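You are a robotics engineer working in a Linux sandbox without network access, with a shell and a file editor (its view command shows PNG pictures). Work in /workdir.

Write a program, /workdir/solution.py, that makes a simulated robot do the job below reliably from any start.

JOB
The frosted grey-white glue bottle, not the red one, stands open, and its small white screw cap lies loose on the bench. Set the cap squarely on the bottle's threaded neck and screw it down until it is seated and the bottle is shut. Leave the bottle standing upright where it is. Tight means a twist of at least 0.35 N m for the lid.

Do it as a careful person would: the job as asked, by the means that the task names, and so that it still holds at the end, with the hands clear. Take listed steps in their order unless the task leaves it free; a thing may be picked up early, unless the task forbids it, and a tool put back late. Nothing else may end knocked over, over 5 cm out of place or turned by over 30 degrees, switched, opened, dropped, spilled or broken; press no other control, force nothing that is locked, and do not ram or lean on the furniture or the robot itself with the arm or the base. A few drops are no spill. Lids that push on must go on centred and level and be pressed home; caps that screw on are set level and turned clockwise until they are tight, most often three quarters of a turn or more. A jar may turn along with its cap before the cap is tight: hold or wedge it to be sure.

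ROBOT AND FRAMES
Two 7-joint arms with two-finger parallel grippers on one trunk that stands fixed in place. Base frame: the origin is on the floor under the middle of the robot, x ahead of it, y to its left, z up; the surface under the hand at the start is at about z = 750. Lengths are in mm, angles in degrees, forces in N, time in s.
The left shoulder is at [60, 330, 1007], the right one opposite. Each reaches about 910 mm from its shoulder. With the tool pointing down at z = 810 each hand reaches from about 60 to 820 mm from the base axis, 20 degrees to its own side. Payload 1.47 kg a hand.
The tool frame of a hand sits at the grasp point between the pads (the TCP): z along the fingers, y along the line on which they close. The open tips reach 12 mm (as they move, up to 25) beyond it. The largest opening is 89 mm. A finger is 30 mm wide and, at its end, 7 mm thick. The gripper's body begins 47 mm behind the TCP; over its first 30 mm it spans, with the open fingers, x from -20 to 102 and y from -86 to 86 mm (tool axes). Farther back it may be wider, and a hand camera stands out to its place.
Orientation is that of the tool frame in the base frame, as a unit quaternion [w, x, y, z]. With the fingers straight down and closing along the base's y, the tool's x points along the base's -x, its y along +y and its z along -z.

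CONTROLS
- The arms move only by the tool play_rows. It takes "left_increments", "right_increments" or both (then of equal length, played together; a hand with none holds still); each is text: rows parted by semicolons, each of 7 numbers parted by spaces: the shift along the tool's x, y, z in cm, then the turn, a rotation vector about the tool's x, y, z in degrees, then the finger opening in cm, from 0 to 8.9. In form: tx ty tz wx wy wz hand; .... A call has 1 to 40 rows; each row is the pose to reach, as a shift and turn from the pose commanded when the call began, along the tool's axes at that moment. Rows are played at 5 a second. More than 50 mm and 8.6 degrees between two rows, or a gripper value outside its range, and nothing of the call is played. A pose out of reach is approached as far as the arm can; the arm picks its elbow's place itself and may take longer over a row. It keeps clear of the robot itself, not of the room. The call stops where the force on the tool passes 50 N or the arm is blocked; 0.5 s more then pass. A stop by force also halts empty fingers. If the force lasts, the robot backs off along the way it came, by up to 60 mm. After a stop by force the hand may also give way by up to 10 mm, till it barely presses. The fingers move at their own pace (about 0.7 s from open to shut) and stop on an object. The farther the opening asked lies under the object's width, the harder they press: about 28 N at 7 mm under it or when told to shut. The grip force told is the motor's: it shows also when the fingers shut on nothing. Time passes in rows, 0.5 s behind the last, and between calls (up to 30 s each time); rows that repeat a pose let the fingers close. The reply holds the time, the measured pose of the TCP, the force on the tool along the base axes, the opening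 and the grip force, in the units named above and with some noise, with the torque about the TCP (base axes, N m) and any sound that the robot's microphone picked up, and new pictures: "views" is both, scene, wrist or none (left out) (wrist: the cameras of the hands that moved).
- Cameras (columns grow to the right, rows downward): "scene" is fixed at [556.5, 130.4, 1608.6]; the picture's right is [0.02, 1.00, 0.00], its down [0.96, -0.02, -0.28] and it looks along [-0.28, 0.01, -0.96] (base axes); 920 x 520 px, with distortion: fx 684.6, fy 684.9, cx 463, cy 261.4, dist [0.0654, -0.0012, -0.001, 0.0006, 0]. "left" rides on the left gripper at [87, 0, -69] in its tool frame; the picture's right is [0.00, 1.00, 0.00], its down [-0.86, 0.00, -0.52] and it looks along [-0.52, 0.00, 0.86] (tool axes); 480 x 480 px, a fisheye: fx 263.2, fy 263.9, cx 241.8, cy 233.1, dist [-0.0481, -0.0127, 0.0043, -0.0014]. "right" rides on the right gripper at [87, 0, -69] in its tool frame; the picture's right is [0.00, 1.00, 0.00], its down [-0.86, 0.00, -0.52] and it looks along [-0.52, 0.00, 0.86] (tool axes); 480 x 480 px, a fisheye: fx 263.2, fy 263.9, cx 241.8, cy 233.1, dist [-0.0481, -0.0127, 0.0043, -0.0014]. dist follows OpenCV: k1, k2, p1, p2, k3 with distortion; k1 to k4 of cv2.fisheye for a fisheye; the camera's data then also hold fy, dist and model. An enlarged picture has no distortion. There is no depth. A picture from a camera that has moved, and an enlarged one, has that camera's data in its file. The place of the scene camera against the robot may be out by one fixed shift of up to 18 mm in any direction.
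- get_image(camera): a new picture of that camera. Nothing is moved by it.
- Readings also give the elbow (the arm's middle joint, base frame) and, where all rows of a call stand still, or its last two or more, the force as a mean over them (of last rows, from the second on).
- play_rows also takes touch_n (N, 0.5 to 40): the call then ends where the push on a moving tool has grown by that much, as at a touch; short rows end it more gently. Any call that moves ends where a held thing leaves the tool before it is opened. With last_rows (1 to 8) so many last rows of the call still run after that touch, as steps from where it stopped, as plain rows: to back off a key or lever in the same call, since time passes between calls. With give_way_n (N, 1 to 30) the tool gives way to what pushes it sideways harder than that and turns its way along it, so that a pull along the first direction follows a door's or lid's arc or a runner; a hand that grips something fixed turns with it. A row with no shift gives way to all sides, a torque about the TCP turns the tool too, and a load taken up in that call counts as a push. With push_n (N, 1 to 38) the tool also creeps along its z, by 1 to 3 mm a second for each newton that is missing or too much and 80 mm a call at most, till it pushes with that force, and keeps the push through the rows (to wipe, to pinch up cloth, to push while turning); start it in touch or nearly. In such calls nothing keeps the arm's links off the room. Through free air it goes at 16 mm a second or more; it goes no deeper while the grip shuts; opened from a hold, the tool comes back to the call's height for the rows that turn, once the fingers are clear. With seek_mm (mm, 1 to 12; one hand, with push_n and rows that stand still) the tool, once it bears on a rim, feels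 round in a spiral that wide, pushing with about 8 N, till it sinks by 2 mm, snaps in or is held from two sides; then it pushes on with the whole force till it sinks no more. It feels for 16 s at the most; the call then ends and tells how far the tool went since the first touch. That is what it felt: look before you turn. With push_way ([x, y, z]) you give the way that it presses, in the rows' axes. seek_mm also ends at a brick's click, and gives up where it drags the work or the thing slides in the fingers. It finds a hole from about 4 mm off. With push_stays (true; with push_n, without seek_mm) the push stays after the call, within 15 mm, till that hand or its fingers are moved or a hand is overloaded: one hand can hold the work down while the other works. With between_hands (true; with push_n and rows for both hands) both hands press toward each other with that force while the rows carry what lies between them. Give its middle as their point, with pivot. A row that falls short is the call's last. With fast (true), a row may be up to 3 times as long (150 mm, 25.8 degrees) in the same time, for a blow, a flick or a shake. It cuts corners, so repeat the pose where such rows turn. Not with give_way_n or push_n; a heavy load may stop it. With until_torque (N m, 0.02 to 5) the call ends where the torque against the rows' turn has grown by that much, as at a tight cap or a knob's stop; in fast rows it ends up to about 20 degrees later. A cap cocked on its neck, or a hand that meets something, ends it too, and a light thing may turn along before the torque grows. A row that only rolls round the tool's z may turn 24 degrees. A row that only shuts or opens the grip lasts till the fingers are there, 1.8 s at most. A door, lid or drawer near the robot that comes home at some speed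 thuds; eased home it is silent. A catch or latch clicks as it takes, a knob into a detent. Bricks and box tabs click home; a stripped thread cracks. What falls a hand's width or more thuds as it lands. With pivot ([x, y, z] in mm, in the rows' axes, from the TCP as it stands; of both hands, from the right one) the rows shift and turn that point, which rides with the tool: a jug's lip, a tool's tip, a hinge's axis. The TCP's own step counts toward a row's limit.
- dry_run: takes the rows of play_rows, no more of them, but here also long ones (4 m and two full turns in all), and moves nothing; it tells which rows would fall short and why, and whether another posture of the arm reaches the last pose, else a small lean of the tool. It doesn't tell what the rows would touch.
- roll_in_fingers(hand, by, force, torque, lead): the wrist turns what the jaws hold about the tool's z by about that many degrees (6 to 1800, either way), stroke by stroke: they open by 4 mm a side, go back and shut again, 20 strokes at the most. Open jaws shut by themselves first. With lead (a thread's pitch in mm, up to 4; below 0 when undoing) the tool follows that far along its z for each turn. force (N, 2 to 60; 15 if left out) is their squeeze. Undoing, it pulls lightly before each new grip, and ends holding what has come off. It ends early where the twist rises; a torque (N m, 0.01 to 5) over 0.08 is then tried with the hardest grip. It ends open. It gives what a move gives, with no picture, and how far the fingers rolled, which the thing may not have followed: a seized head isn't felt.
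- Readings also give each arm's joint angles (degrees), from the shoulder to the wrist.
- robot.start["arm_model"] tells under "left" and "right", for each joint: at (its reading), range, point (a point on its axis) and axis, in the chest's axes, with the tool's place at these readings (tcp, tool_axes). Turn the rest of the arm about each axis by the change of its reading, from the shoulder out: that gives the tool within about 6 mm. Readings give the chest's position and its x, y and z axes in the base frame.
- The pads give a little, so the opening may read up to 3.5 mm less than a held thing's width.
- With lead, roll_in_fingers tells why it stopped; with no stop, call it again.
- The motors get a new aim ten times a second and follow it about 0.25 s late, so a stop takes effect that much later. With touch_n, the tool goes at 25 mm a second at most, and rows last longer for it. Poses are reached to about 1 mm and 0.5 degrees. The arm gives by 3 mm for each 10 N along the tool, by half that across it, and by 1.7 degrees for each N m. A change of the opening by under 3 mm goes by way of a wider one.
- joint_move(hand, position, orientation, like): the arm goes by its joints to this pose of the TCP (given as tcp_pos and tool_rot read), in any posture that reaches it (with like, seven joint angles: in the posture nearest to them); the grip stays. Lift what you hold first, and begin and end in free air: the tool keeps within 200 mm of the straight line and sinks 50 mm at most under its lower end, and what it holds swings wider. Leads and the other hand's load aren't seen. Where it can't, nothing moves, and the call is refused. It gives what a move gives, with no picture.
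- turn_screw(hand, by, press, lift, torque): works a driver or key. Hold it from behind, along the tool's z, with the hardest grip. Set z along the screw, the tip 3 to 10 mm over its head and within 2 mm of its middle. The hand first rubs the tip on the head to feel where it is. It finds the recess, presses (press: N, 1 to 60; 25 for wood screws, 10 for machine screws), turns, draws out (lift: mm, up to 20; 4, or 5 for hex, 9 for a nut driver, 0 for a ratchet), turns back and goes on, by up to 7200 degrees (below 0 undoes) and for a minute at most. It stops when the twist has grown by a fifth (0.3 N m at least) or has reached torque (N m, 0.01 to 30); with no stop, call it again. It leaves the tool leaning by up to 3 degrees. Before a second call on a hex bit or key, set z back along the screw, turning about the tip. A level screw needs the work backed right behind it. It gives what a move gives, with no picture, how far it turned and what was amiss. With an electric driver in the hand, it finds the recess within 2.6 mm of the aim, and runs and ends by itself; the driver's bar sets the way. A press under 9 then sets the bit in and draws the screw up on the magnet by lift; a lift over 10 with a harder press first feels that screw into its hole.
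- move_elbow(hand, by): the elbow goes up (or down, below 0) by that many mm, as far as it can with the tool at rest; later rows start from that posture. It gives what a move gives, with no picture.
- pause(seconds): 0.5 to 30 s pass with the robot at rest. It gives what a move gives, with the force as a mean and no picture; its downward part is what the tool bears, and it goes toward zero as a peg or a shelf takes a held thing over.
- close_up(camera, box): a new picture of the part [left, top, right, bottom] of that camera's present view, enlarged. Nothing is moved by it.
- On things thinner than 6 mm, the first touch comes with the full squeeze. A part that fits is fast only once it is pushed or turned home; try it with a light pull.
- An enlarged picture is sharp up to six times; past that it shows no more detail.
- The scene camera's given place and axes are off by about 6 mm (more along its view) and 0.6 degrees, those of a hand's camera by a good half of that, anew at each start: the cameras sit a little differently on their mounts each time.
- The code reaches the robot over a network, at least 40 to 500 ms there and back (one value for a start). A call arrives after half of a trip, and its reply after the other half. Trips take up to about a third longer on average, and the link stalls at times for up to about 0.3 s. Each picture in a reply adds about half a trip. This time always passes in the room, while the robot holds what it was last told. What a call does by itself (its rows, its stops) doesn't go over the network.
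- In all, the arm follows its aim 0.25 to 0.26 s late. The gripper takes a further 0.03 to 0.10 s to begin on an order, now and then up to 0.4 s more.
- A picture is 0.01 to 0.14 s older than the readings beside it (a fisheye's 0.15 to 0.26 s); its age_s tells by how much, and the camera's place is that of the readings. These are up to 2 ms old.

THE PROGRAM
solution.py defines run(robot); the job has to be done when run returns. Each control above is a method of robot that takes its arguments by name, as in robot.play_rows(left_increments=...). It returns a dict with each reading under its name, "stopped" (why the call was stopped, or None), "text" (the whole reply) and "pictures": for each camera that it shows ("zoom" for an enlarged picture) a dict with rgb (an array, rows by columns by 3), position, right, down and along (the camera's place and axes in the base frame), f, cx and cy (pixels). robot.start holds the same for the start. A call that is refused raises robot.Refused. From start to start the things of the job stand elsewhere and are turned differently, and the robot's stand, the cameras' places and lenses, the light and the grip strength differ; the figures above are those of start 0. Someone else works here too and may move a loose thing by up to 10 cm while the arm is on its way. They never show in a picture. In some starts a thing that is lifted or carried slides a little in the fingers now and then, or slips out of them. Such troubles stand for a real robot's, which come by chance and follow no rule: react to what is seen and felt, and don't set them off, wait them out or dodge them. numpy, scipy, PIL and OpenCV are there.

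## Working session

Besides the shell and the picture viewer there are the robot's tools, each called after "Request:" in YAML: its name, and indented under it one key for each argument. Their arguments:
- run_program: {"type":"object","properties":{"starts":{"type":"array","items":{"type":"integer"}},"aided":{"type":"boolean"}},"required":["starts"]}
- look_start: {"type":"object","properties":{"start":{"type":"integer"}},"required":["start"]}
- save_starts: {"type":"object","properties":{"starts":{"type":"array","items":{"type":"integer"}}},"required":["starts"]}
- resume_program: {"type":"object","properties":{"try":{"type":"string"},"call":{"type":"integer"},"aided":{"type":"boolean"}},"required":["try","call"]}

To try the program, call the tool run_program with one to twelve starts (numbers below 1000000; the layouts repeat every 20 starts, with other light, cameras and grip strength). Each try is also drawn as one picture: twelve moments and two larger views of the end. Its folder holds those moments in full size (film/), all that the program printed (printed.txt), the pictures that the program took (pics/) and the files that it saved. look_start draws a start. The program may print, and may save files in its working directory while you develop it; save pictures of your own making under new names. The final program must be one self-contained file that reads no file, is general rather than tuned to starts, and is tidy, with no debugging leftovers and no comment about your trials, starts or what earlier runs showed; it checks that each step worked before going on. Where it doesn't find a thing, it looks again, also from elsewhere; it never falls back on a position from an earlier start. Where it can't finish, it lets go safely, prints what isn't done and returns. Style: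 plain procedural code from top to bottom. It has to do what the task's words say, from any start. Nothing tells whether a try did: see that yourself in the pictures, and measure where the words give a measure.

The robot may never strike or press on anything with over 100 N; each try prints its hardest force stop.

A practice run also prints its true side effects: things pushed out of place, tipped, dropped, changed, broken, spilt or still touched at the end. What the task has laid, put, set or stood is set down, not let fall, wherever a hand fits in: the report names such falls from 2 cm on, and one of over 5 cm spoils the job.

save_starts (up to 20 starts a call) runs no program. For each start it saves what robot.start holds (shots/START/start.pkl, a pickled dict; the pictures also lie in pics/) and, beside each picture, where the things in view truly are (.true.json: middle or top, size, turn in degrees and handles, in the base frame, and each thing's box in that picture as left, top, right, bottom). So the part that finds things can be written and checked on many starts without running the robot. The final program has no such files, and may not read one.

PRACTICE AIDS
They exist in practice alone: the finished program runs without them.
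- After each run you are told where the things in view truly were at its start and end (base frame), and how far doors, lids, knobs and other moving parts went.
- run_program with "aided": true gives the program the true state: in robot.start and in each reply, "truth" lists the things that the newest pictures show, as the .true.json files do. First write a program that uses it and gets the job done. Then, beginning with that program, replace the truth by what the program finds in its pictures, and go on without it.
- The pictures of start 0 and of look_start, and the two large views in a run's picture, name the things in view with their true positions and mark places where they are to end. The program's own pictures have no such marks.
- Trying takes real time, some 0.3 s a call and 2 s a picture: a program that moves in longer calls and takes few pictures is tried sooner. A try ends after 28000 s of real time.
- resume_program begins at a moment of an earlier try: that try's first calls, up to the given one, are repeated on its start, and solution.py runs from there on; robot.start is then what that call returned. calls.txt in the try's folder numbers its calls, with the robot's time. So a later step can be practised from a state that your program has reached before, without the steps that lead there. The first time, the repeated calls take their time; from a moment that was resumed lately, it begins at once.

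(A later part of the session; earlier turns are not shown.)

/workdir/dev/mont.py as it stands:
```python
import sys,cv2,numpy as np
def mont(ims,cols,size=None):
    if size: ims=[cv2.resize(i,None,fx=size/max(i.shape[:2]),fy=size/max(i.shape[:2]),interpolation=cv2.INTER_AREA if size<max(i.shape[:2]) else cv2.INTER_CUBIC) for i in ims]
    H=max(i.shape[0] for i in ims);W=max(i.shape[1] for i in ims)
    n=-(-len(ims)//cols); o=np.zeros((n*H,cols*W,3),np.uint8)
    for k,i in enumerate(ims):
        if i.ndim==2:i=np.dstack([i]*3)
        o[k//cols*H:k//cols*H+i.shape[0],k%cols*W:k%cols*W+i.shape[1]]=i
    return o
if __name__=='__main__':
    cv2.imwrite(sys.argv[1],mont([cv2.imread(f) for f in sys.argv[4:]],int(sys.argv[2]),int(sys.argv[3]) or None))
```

Request:
run_program:
  starts: [0,1,6,9,12,17]
  aided: true

```text
start 0: the program ran to its end; ended at 83 s after 51 calls; force stops 0; side effects: glue bottle is still touched; glue bottle/cap is still touched; picture: runs/008_start0/film.png
truly, at the start (base frame, mm): glue bottle middle [493.0, 156.0, 811.0], turned -90.0 degrees; lid middle [470.0, -20.0, 758.0], turned 90.0 degrees; lid middle [700.0, 200.0, 878.0], turned 46.0 degrees
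truly, at the end (base frame, mm): glue bottle middle [492.0, 156.0, 812.0], turned -89.0 degrees; lid middle [492.0, 156.0, 872.0], turned -36.0 degrees; glue remover bottle middle [700.0, 200.0, 816.0], turned 46.0 degrees; lid middle [700.0, 200.0, 878.0], turned 46.0 degrees; bag of spare wheels middle [642.0, 332.0, 754.0]; glue-stained reject hull middle [743.0, 16.0, 767.0], turned 152.0 degrees; tank hull middle [760.0, 54.0, 759.0], turned 151.0 degrees; domed cream lid middle [716.0, 341.0, 779.0], turned 90.0 degrees; hand cream pot middle [716.0, 341.0, 759.0], turned 90.0 degrees; hair tie middle [717.0, 344.0, 752.0]; frosted plastic cup middle [659.0, 433.0, 793.0], turned 90.0 degrees; wheel dish middle [793.0, 329.0, 757.0], turned 90.0 degrees; taped flap dish middle [748.0, 443.0, 756.0], turned 90.0 degrees; taped glue well middle [873.0, 250.0, 769.0], turned 90.0 degrees; masking tape middle [595.0, 570.0, 762.0], turned 90.0 degrees; plate dish middle [870.0, 383.0, 757.0], turned 90.0 degrees
truly, parts that move: drying fan vanes turns from 0 (shut) to 180 (open) degrees: 0 at the start, 0 to 0 on the way, 0 at the end; dial turns from 0 (shut) to 355 (open) degrees: 0 at the start, 0 to 0 on the way, 0 at the end; drying fan speed dial turns from 0 (shut) to 120 (open) degrees: 0 at the start, 0 to 0 on the way, 0 at the end
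grip 27.3 28.5 775.7
lift 26.7 ([-0.1, 0.0, 17.2], 0) 27.3 | wait 33.0 ([-2.7, -0.1, 27.1], 0) 27.8 | 
hold right 79 45 8 [  63.   22.  -55.  123.  102.   92. -134.] [57.4, 50.5, -31.3, 107.7, 125.1, 87.0, -145.2] 54.3 27.7 [-0.3, -0.4, -0.1]
neck0h 57.4 ([-3.1, 0.2, 24.5], 0) 27.2 | neck1h 63.5 ([-2.7, -0.7, 24.9], 0) 27.2 | above 73.4 ([-2.8, -0.3, 25.0], 0) 27.2 |    glide left [492. 156. 886.] err 20.3 stopped in row 5 (left hand): the force on the tool changed by as much as was asked; the commanded pose now lies on the row's line, as far along as the tool got [21.3, 3.2, 0.6, 123.7, 0.2, 53.1, -65.0]

touch 130.3
seek 82.5 [491.7 153.3 896.5] tilt [-0.   0.5] F [1.3, -0.4, -0.2] T [0.01, -0.01, 0.0] g 27.2 27.6 j7 -64.0 ['the left tool went since the first touch: [-0.1, -2.5, -9.4]', 'stopped in row 4 (left hand): it sank and bears again, or is held from two sides; the commanded pose is now the measured one'] {'the left tool went since the first touch': [-0.1, -2.5, -9.4], 'stopped in row 4 (left hand)': 'it sank and bears again, or is held from two sides; the commanded pose is now the measured one'}
sunk 120.8
sunk 82.5 ([-2.5, -0.4, 24.5], 0) 27.2 |

start 1: the program ran to its end; ended at 120 s after 68 calls; force stops 0; side effects: none; picture: runs/008_start1/film.png
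truly, at the start (base frame, mm): glue bottle middle [257.0, 219.0, 811.0], turned 43.0 degrees; lid middle [420.0, -20.0, 758.0], turned 90.0 degrees; masking tape middle [545.0, 570.0, 762.0], turned 90.0 degrees; lid middle [650.0, 200.0, 878.0], turned 46.0 degrees; frosted plastic cup middle [609.0, 433.0, 793.0], turned 90.0 degrees; glue remover bottle middle [650.0, 200.0, 816.0], turned 46.0 degrees; bag of spare wheels middle [592.0, 332.0, 754.0]; glue-stained reject hull middle [693.0, 16.0, 767.0], turned 152.0 degrees; reject bin middle [595.0, 720.0, 813.0], turned 90.0 degrees; tank hull middle [710.0, 54.0, 759.0], turned 151.0 degrees; domed cream lid middle [666.0, 341.0, 779.0], turned 90.0 degrees; hand cream pot middle [666.0, 341.0, 759.0], turned 90.0 degrees; taped flap dish middle [698.0, 443.0, 756.0], turned 90.0 degrees; hair tie middle [667.0, 344.0, 752.0]
truly, at the end (base frame, mm): glue bottle middle [255.0, 221.0, 811.0], turned 43.0 degrees; lid middle [255.0, 221.0, 869.0], turned 104.0 degrees; lid middle [650.0, 200.0, 878.0], turned 46.0 degrees; glue remover bottle middle [650.0, 200.0, 816.0], turned 46.0 degrees; bag of spare wheels middle [592.0, 332.0, 754.0]; glue-stained reject hull middle [693.0, 16.0, 767.0], turned 152.0 degrees; tank hull middle [710.0, 54.0, 759.0], turned 151.0 degrees; domed cream lid middle [666.0, 341.0, 779.0], turned 90.0 degrees; hand cream pot middle [666.0, 341.0, 759.0], turned 90.0 degrees
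truly, parts that move: drying fan vanes turns from 0 (shut) to 180 (open) degrees: 0 at the start, 0 to 0 on the way, 0 at the end; dial turns from 0 (shut) to 355 (open) degrees: 0 at the start, 0 to 0 on the way, 0 at the end; drying fan speed dial turns from 0 (shut) to 120 (open) degrees: 0 at the start, 0 to 0 on the way, 0 at the end
grip 27.4 28.3 776.2
lift 27.0 ([-0.2, -0.1, 18.5], 0) 27.4 | wait 34.8 ([0.5, 0.2, 18.0], 0) 27.4 | 
hold right 73 65 31 [ -17.   42.   59.  105.   48.   74. -121.] [3.3, 65.3, 52.8, 105.5, 48.3, 49.2, -136.9] 54.5 27.7 [-0.4, 0.0, -1.1]
neck0h 59.6 ([0.2, 0.4, 18.0], 0) 27.4 | neck1h 66.0 ([-0.1, -0.5, 17.7], 0) 27.4 | above 73.3 ([0.0, 0.1, 17.9], 0) 27.4 |    glide left [257. 219. 886.] err 3.7 stopped in row 13 (left hand): the force on the tool changed by as much as was asked; the commanded pose now lies on the row's line, as far along as the tool got [33.6, -49.4, -4.6, 168.9, -4.0, 60.3, -11.8]

touch 113.6
seek 85.3 [254.2 222.  889.8] tilt [ 0.5 -0.8] F [-0.4, 0.1, -0.7] T [0.01, 0.07, 0.06] g 27.4 27.4 j7 -12.4 ['the left tool went since the first touch: [-3.0, 3.2, 0.3]', 'stopped in row 4 (left hand): it sank and bears again, or is held from two sides; the commanded pose is now the measured one'] {'the left tool went since the first touch': [-3.0, 3.2, 0.3], 'stopped in row 4 (left hand)': 'it sank and bears again, or is held from two sides; the commanded pose is now the measured one'}
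sunk 113.6
sunk 85.3 ([-0.4, 0.1, 17.8], 1) 27.4 | 
regrip 93.5 [254.3 221.7 890.7] tilt [-0.2 -0. ] F [-0.9, 0.7, 0.2] T [-0.02, -0.03, -0.04] g 27.8 27.9 j7 126.5 [] 
fast 99.2 [255.  221.7 888.4] tilt [ 0.2 -0.4] F [-0.3, -0.4, 3.2] T [-0.2, -0.07, -0.01] g 27.8 27.9 j7 -58.1 [] 
slow 102.5 [255.  221.5 888. ] tilt [ 0.1 -0.4] F [-0.6, -1.8, 1.6] T [-0.05, -0.03, -0.16] g 27.8 27.7 j7 -82.7 ['stopped in row 13 (left hand): the torque grew by the amount asked; the commanded pose is now the measured one'] {'stopped in row 13 (left hand)': 'the torque grew by the amount asked; the commanded pose is now the measured one'}
(211, 0.28)(214, 0.34)(216, 0.45)(218, 0.47)(221, 0.56)
    truth [('lid', [255.0, 221.0, 869.0], 104.0, 0), ('glue bottle', [255.0, 221.0, 812.0], 43.0, 0)]
    truth [('lid', [255.0, 221.0, 869.0], 104.0, 0), ('glue bottle', [255.0, 221.0, 811.0], 43.0, 0)]

start 6: the program ran to its end; ended at 133 s after 70 calls; force stops 0; side effects: none; picture: runs/008_start6/film.png
truly, at the start (base frame, mm): glue bottle middle [471.0, -176.0, 811.0], turned -106.0 degrees; lid middle [470.0, -70.0, 758.0], turned 90.0 degrees; dial middle [610.0, -510.0, 798.0], turned to 0.0 degrees (shut 0.0, open 355.0); curing timer middle [610.0, -510.0, 767.0], turned 100.0 degrees; lid middle [700.0, 150.0, 878.0], turned 46.0 degrees; drying fan vanes middle [483.0, -693.0, 1015.0], turned to 0.0 degrees (shut 0.0, open 180.0); glue remover bottle middle [700.0, 150.0, 816.0], turned 46.0 degrees; drying fan middle [446.0, -712.0, 949.0], turned 117.0 degrees; drying fan speed dial middle [508.0, -680.0, 797.0], turned to 0.0 degrees (shut 0.0, open 120.0)
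truly, at the end (base frame, mm): glue bottle middle [473.0, -175.0, 811.0], turned -106.0 degrees; lid middle [473.0, -175.0, 869.0], turned 140.0 degrees; lid middle [700.0, 150.0, 878.0], turned 46.0 degrees; glue remover bottle middle [700.0, 150.0, 816.0], turned 46.0 degrees; glue-stained reject hull middle [743.0, -34.0, 767.0], turned 152.0 degrees; tank hull middle [760.0, 5.0, 759.0], turned 151.0 degrees; dial middle [610.0, -510.0, 798.0], turned to 0.0 degrees (shut 0.0, open 355.0); bag of spare wheels middle [642.0, 282.0, 754.0]; curing timer middle [610.0, -510.0, 767.0], turned 100.0 degrees
truly, parts that move: dial turns from 0 (shut) to 355 (open) degrees: 0 at the start, 0 to 0 on the way, 0 at the end; drying fan vanes turns from 0 (shut) to 180 (open) degrees: 0 at the start, 0 to 0 on the way, 0 at the end; drying fan speed dial turns from 0 (shut) to 120 (open) degrees: 0 at the start, 0 to 0 on the way, 0 at the end
   glide right [470. -70. 815.] err 3.2 None [22.2, 16.3, 10.3, 124.5, -4.1, 39.5, -15.4]
grip 27.6 27.9 777.2
lift 27.4 ([-0.2, 0.4, 19.0], 0) 27.6 | wait 36.8 ([0.3, -0.0, 19.8], 0) 27.6 |    glide left [ 476. -131.  812.] err 2.8 None [58.0, 49.5, -33.0, 111.1, 122.5, 90.3, -147.1]

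hold left 79 45 8 [  66.   22.  -55.  123.  102.   92. -134.] [60.0, 50.9, -31.6, 107.4, 125.2, 87.3, -145.2] 53.7 27.8 [-0.4, -0.4, 0.0]
neck0h 62.6 ([0.5, -0.2, 19.2], 0) 27.6 | neck1h 69.2 ([0.0, 0.3, 19.9], 0) 27.6 | above 75.0 ([0.4, -0.6, 19.7], 1) 27.6 |    glide right [ 471. -176.  887.] err 3.6 stopped in row 14 (right hand): the force on the tool changed by as much as was asked; the commanded pose now lies on the row's line, as far along as the tool got [1.6, -0.2, 18.9, 130.6, 0.2, 49.5, -63.4]

touch 113.6
seek 97.0 [ 473.7 -174.1  890.7] tilt [-0.2  0. ] F [-3.6, -3.4, 4.3] T [-0.03, 0.15, 0.0] g 27.6 28.7 j7 -63.1 ['the right tool went since the first touch: [2.2, 1.9, 0.1]'] {'the right tool went since the first touch': [2.2, 1.9, 0.1]}
sunk 113.5
sunk 97.0 ([0.1, 0.3, 18.7], 0) 27.6 | 
regrip 104.8 [ 473.7 -174.9  891. ] tilt [0.1 0.2] F [0.7, -2.4, 1.1] T [-0.07, -0.04, -0.02] g 27.1 27.7 j7 -155.3 [] 
fast 110.4 [ 472.4 -173.5  888.4] tilt [-0.3 -0. ] F [-3.6, 0.1, 3.3] T [-0.12, 0.21, 0.03] g 27.1 28.1 j7 64.4 [] 
slow 114.0 [ 471.9 -173.5  888.1] tilt [-0.3 -0.2] F [-1.5, -0.2, 0.0] T [-0.01, 0.08, -0.11] g 27.1 27.4 j7 94.9 ['stopped in row 13 (right hand): the torque grew by the amount asked; the commanded pose is now the measured one'] {'stopped in row 13 (right hand)': 'the torque grew by the amount asked; the commanded pose is now the measured one'}
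(252, 0.28)(255, 0.32)(258, 0.42)(261, 0.49)(264, 0.49)(267, 0.56)
    truth [('lid', [473.0, -175.0, 869.0], 140.0, 0), ('glue bottle', [473.0, -175.0, 812.0], -106.0, 0)]
    truth [('lid', [473.0, -175.0, 869.0], 140.0, 0), ('glue bottle', [473.0, -175.0, 811.0], -106.0, 0)]

start 9: the program ran to its end; ended at 122 s after 70 calls; force stops 0; side effects: none; picture: runs/008_start9/film.png
truly, at the start (base frame, mm): glue bottle middle [333.0, -123.0, 811.0], turned -159.0 degrees; lid middle [470.0, -70.0, 758.0], turned 90.0 degrees; lid middle [700.0, 150.0, 878.0], turned 46.0 degrees; drying fan vanes middle [483.0, -693.0, 1015.0], turned to 0.0 degrees (shut 0.0, open 180.0); glue remover bottle middle [700.0, 150.0, 816.0], turned 46.0 degrees; dial middle [610.0, -510.0, 798.0], turned to 0.0 degrees (shut 0.0, open 355.0); curing timer middle [610.0, -510.0, 767.0], turned 100.0 degrees; drying fan middle [446.0, -712.0, 949.0], turned 117.0 degrees
truly, at the end (base frame, mm): glue bottle middle [330.0, -122.0, 811.0], turned -159.0 degrees; lid middle [330.0, -122.0, 869.0], turned -177.0 degrees; lid middle [700.0, 150.0, 878.0], turned 46.0 degrees; glue remover bottle middle [700.0, 150.0, 816.0], turned 46.0 degrees; glue-stained reject hull middle [743.0, -34.0, 767.0], turned 152.0 degrees; tank hull middle [760.0, 4.0, 759.0], turned 151.0 degrees; bag of spare wheels middle [642.0, 282.0, 754.0]
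truly, parts that move: drying fan vanes turns from 0 (shut) to 180 (open) degrees: 0 at the start, 0 to 0 on the way, 0 at the end; dial turns from 0 (shut) to 355 (open) degrees: 0 at the start, 0 to 0 on the way, 0 at the end
grip 27.3 28.1 777.7
lift 24.7 ([0.9, 0.2, 19.1], 0) 27.3 |    glide right [ 272. -214.  950.] err 2.7 None [8.6, -50.9, 16.6, 158.4, 13.6, 71.5, 14.6]
wait 31.3 ([0.6, 0.3, 16.8], 0) 26.8 | 
hold left 64 65 31 [ -43.   40.   67.  115.   46.   74. -122.] [-19.2, 65.0, 57.7, 117.7, 44.6, 44.8, -139.0] 54.4 27.4 [0.7, -0.4, 0.0]
neck0h 54.3 ([0.5, 0.4, 14.0], 0) 26.8 | neck1h 60.5 ([0.2, -0.1, 12.2], 0) 26.8 | above 65.2 ([0.3, -0.5, 11.9], 1) 26.8 | 
touch 110.4
seek 87.6 [ 330.2 -123.7  883.6] tilt [0. 0.] F [0.5, 2.2, 5.0] T [0.0, 0.04, 0.01] g 26.8 27.8 j7 -25.7 ['the right tool went since the first touch: [-3.1, -1.0, 0.0]'] {'the right tool went since the first touch': [-3.1, -1.0, 0.0]}
sunk 105.9
sunk 87.6 ([-0.4, -0.0, 12.6], 0) 26.8 | 
regrip 97.9 [ 329.4 -123.6  891.2] tilt [-0.2 -0. ] F [-0.6, 1.0, 0.8] T [0.01, -0.02, 0.02] g 27.4 27.7 j7 -147.8 [] 
fast 103.5 [ 332.3 -124.3  889.1] tilt [ 0.3 -0.5] F [2.3, -4.4, 5.7] T [-0.04, -0.06, 0.02] g 27.4 28.0 j7 60.5 [] 
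slow 107.0 [ 331.4 -125.2  888.3] tilt [ 0.1 -0.3] F [-0.2, 1.3, 0.3] T [0.02, 0.0, 0.02] g 27.4 27.8 j7 88.3 ['stopped in row 13 (right hand): the torque grew by the amount asked; the commanded pose is now the measured one'] {'stopped in row 13 (right hand)': 'the torque grew by the amount asked; the commanded pose is now the measured one'}
(238, 0.3)(241, 0.35)(244, 0.42)(246, 0.54)
    truth [('lid', [330.0, -122.0, 869.0], -177.0, 0), ('glue bottle', [330.0, -122.0, 812.0], -159.0, 0)]
    truth [('lid', [330.0, -122.0, 869.0], -177.0, 0), ('glue bottle', [330.0, -122.0, 811.0], -159.0, 0)]

start 12: the program ran to its end; ended at 131 s after 67 calls; force stops 0; side effects: none; picture: runs/008_start12/film.png
truly, at the start (base frame, mm): glue bottle middle [331.0, -7.0, 811.0], turned -102.0 degrees; lid middle [470.0, -70.0, 758.0], turned 90.0 degrees; lid middle [700.0, 150.0, 878.0], turned 46.0 degrees; glue remover bottle middle [700.0, 150.0, 816.0], turned 46.0 degrees; bag of spare wheels middle [642.0, 282.0, 754.0]; frosted plastic cup middle [659.0, 383.0, 793.0], turned 90.0 degrees; domed cream lid middle [716.0, 291.0, 779.0], turned 90.0 degrees; glue-stained reject hull middle [743.0, -34.0, 767.0], turned 152.0 degrees; dial middle [610.0, -510.0, 798.0], turned to 0.0 degrees (shut 0.0, open 355.0); hand cream pot middle [716.0, 291.0, 759.0], turned 90.0 degrees; hair tie middle [717.0, 294.0, 752.0]; curing timer middle [610.0, -510.0, 767.0], turned 100.0 degrees
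truly, at the end (base frame, mm): glue bottle middle [331.0, -7.0, 811.0], turned -102.0 degrees; lid middle [331.0, -7.0, 869.0], turned -122.0 degrees; lid middle [700.0, 150.0, 878.0], turned 46.0 degrees; glue remover bottle middle [700.0, 150.0, 816.0], turned 46.0 degrees; bag of spare wheels middle [642.0, 282.0, 754.0]; domed cream lid middle [716.0, 291.0, 779.0], turned 90.0 degrees; frosted plastic cup middle [659.0, 383.0, 793.0], turned 90.0 degrees; hand cream pot middle [716.0, 291.0, 759.0], turned 90.0 degrees; hair tie middle [717.0, 294.0, 752.0]; glue-stained reject hull middle [743.0, -34.0, 767.0], turned 152.0 degrees
truly, parts that move: dial turns from 0 (shut) to 355 (open) degrees: 0 at the start, 0 to 0 on the way, 0 at the end
grip 27.2 27.7 777.0
lift 28.3 ([-0.5, 0.2, 19.4], 1) 27.2 | wait 34.6 ([0.2, 0.0, 19.1], 0) 27.2 | 
hold left 69 65 5 [ -76.   39.   81.  129.   40.   78. -124.] [-45.2, 63.6, 61.6, 135.4, 37.4, 42.3, -140.0] 52.5 28.1 [0.5, -0.2, -0.3]
neck0h 61.3 ([0.3, -0.0, 18.5], 0) 27.2 | neck1h 68.0 ([-0.4, -0.3, 18.9], 0) 27.2 | above 72.2 ([0.1, 0.0, 19.0], 0) 27.2 |    glide right [331.  -7. 887.] err 3.5 stopped in row 14 (right hand): the force on the tool changed by as much as was asked; the commanded pose now lies on the row's line, as far along as the tool got [22.9, -3.6, 27.0, 133.9, 2.1, 49.4, -15.4]

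touch 113.5
seek 94.4 [331.7  -7.4 890.6] tilt [0.1 0.1] F [-1.8, 1.1, 3.9] T [0.01, 0.1, 0.05] g 27.2 27.5 j7 -15.2 ['the right tool went since the first touch: [0.7, -0.8, 0.0]'] {'the right tool went since the first touch': [0.7, -0.8, 0.0]}
sunk 113.6
sunk 94.4 ([0.5, 0.1, 19.6], 0) 27.2 | 
regrip 102.8 [331.6  -7.2 891.1] tilt [ 0.  -0.2] F [-0.6, 0.8, 1.0] T [0.06, 0.01, -0.02] g 27.5 27.7 j7 -154.0 [] 
fast 108.5 [331.2  -6.9 888.3] tilt [-0.1  0.1] F [-1.9, -0.3, 3.0] T [0.16, 0.1, -0.03] g 27.5 28.5 j7 65.2 [] 
slow 112.1 [331.   -7.1 888. ] tilt [-0.   0.3] F [0.0, 0.1, 1.8] T [0.03, -0.03, -0.13] g 27.5 27.8 j7 93.6 ['stopped in row 12 (right hand): the torque grew by the amount asked; the commanded pose is now the measured one'] {'stopped in row 12 (right hand)': 'the torque grew by the amount asked; the commanded pose is now the measured one'}
(249, 0.28)(252, 0.32)(255, 0.38)(258, 0.45)(261, 0.53)
    truth [('lid', [331.0, -7.0, 869.0], -122.0, 0), ('glue bottle', [331.0, -7.0, 812.0], -102.0, 0)]
    truth [('lid', [331.0, -7.0, 869.0], -122.0, 0), ('glue bottle', [331.0, -7.0, 811.0], -102.0, 0)]

start 17: the program ran to its end; ended at 119 s after 68 calls; force stops 0; side effects: none; picture: runs/008_start17/film.png
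truly, at the start (base frame, mm): glue bottle middle [472.0, 330.0, 811.0], turned 20.0 degrees; lid middle [520.0, -20.0, 758.0], turned 90.0 degrees; lid middle [750.0, 200.0, 878.0], turned 46.0 degrees; glue-stained reject hull middle [793.0, 16.0, 767.0], turned 152.0 degrees; glue remover bottle middle [750.0, 200.0, 816.0], turned 46.0 degrees; masking tape middle [645.0, 570.0, 762.0], turned 90.0 degrees; frosted plastic cup middle [709.0, 433.0, 793.0], turned 90.0 degrees; tank hull middle [810.0, 55.0, 759.0], turned 151.0 degrees
truly, at the end (base frame, mm): glue bottle middle [474.0, 331.0, 811.0], turned 18.0 degrees; lid middle [474.0, 331.0, 869.0], turned 64.0 degrees; lid middle [750.0, 200.0, 878.0], turned 46.0 degrees; bag of spare wheels middle [692.0, 332.0, 754.0]; frosted plastic cup middle [709.0, 433.0, 793.0], turned 90.0 degrees; glue remover bottle middle [750.0, 200.0, 816.0], turned 46.0 degrees; domed cream lid middle [766.0, 341.0, 779.0], turned 90.0 degrees; hand cream pot middle [766.0, 341.0, 759.0], turned 90.0 degrees; masking tape middle [645.0, 570.0, 762.0], turned 90.0 degrees; hair tie middle [767.0, 344.0, 752.0]; rolled tape stub middle [815.0, 346.0, 754.0], turned 93.0 degrees; taped flap dish middle [797.0, 444.0, 756.0], turned 90.0 degrees; armour plate middle [824.0, 348.0, 752.0], turned 110.0 degrees; armour plate middle [825.0, 331.0, 752.0], turned 130.0 degrees; spare wheel middle [827.0, 306.0, 753.0], turned 90.0 degrees; hatch cover middle [829.0, 342.0, 752.0], turned 90.0 degrees
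truly, parts that move: drying fan vanes turns from 0 (shut) to 180 (open) degrees: 0 at the start, 0 to 0 on the way, 0 at the end
grip 27.2 27.8 776.3
lift 26.8 ([0.4, 0.4, 18.6], 1) 27.2 | wait 34.8 ([0.8, -0.5, 15.3], 1) 27.2 |    glide right [474. 285. 812.] err 3.2 None [55.6, 55.7, -14.8, 88.8, 128.0, 67.0, -143.7]

hold right 87 35 8 [  58.   24.  -26.  110.  112.   68. -131.] [56.8, 60.3, -13.8, 79.7, 128.4, 62.1, -140.5] 52.9 27.6 [-0.8, -0.5, -0.3]
neck0h 59.2 ([0.8, 0.3, 12.3], 0) 27.2 | neck1h 65.5 ([0.7, -0.1, 9.8], 0) 27.2 | above 72.8 ([0.9, -0.0, 10.2], 0) 27.2 |    glide left [473. 330. 886.] err 4.7 stopped in row 13 (left hand): the force on the tool changed by as much as was asked; the commanded pose now lies on the row's line, as far along as the tool got [22.8, -5.2, -22.5, 135.7, -2.6, 49.2, -85.0]

touch 114.7
seek 83.0 [473.4 331.9 881.8] tilt [-0.2 -0.2] F [0.1, -1.2, 0.7] T [0.01, -0.07, 0.0] g 27.2 28.0 j7 -86.0 ['the left tool went since the first touch: [-0.5, 2.1, -9.4]', 'stopped in row 4 (left hand): it sank and bears again, or is held from two sides; the commanded pose is now the measured one'] {'the left tool went since the first touch': [-0.5, 2.1, -9.4], 'stopped in row 4 (left hand)': 'it sank and bears again, or is held from two sides; the commanded pose is now the measured one'}
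sunk 105.5
sunk 83.0 ([0.9, -0.6, 9.8], 0) 27.2 | 
regrip 94.5 [473.  331.4 890.6] tilt [0.1 0.1] F [-0.2, -0.2, 0.9] T [-0.03, 0.01, 0.03] g 27.5 28.1 j7 154.6 [] 
fast 100.1 [473.8 331.  887.7] tilt [-0.1 -0.2] F [-2.2, -1.7, 4.7] T [-0.2, 0.15, 0.0] g 27.5 28.0 j7 -65.3 [] 
slow 103.5 [473.7 331.2 887.5] tilt [-0.3 -0.1] F [1.1, -0.3, -0.4] T [0.01, 0.03, -0.1] g 27.5 27.5 j7 -95.0 ['stopped in row 13 (left hand): the torque grew by the amount asked; the commanded pose is now the measured one'] {'stopped in row 13 (left hand)': 'the torque grew by the amount asked; the commanded pose is now the measured one'}
(252, 0.3)(255, 0.35)(258, 0.4)(260, 0.51)
    truth [('lid', [474.0, 332.0, 869.0], 64.0, 0), ('glue bottle', [474.0, 331.0, 812.0], 18.0, 0)]
    truth [('lid', [474.0, 331.0, 869.0], 64.0, 0), ('glue bottle', [474.0, 331.0, 811.0], 18.0, 0)]
```

```bash
cd /workdir; cat > dev/sheet.py <<'E'
import sys,pickle,glob,cv2,numpy as np
from mont import mont
def load(d): return pickle.load(open(d+'/log.pkl','rb'))
def pic(r): return list(r['pictures'].values())[0]
if __name__=='__main__':
    tags=sys.argv[2].split(',');ims=[]
    for d in sys.argv[3:]:
        L=load(d)
        for t in tags:
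            x=[r for tag,cam,r in L if tag==t]
            im=pic(x[-1])['rgb'][:,:,::-1].copy() if x else np.zeros((480,480,3),np.uint8)
            cv2.putText(im,d.split('start')[-1]+' '+t,(5,25),0,.8,(0,0,255),2);ims.append(im)
    cv2.imwrite('/workdir/pics/a.png',mont(ims,len(tags),int(sys.argv[1])))
E
python3 dev/sheet.py 320 near1,lift,neck0,neck1h,above,held runs/008_start{0,1,6,9,17}
```

```text
(no output)
```

View /workdir/pics/a.png

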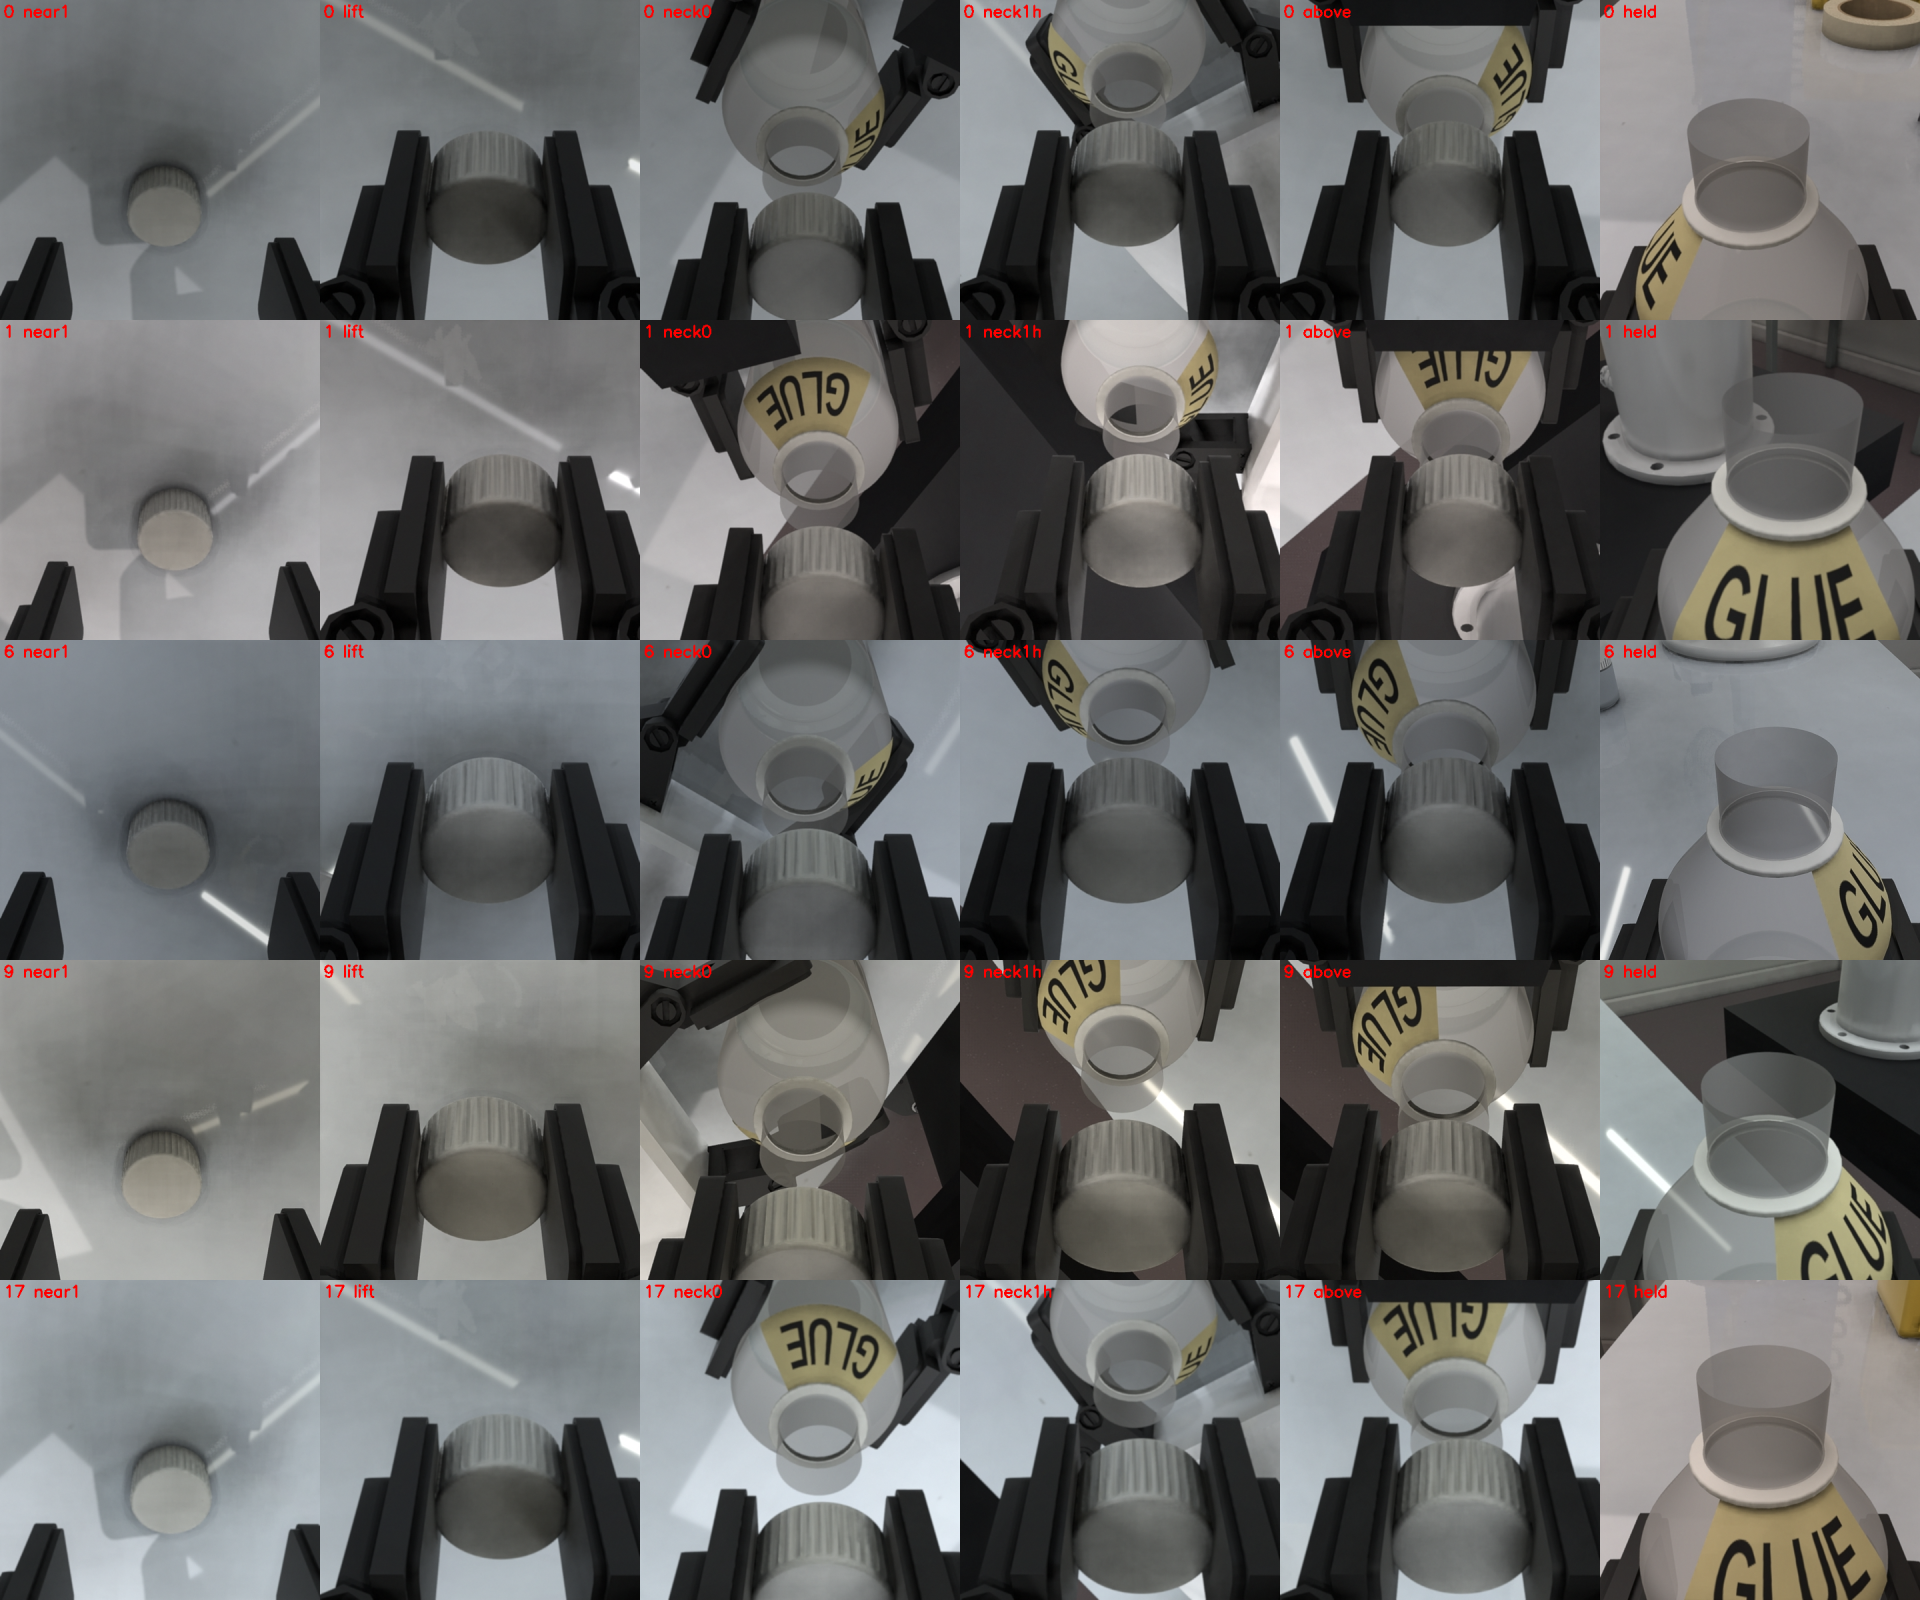

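```bash
cd /workdir; sed -i 's/x\[-1\]/x[0]/' dev/sheet.py; python3 dev/sheet.py 380 pre,close,above,sunk,done runs/008_start{0,1,6,9,17}
```

```text
(no output)
```

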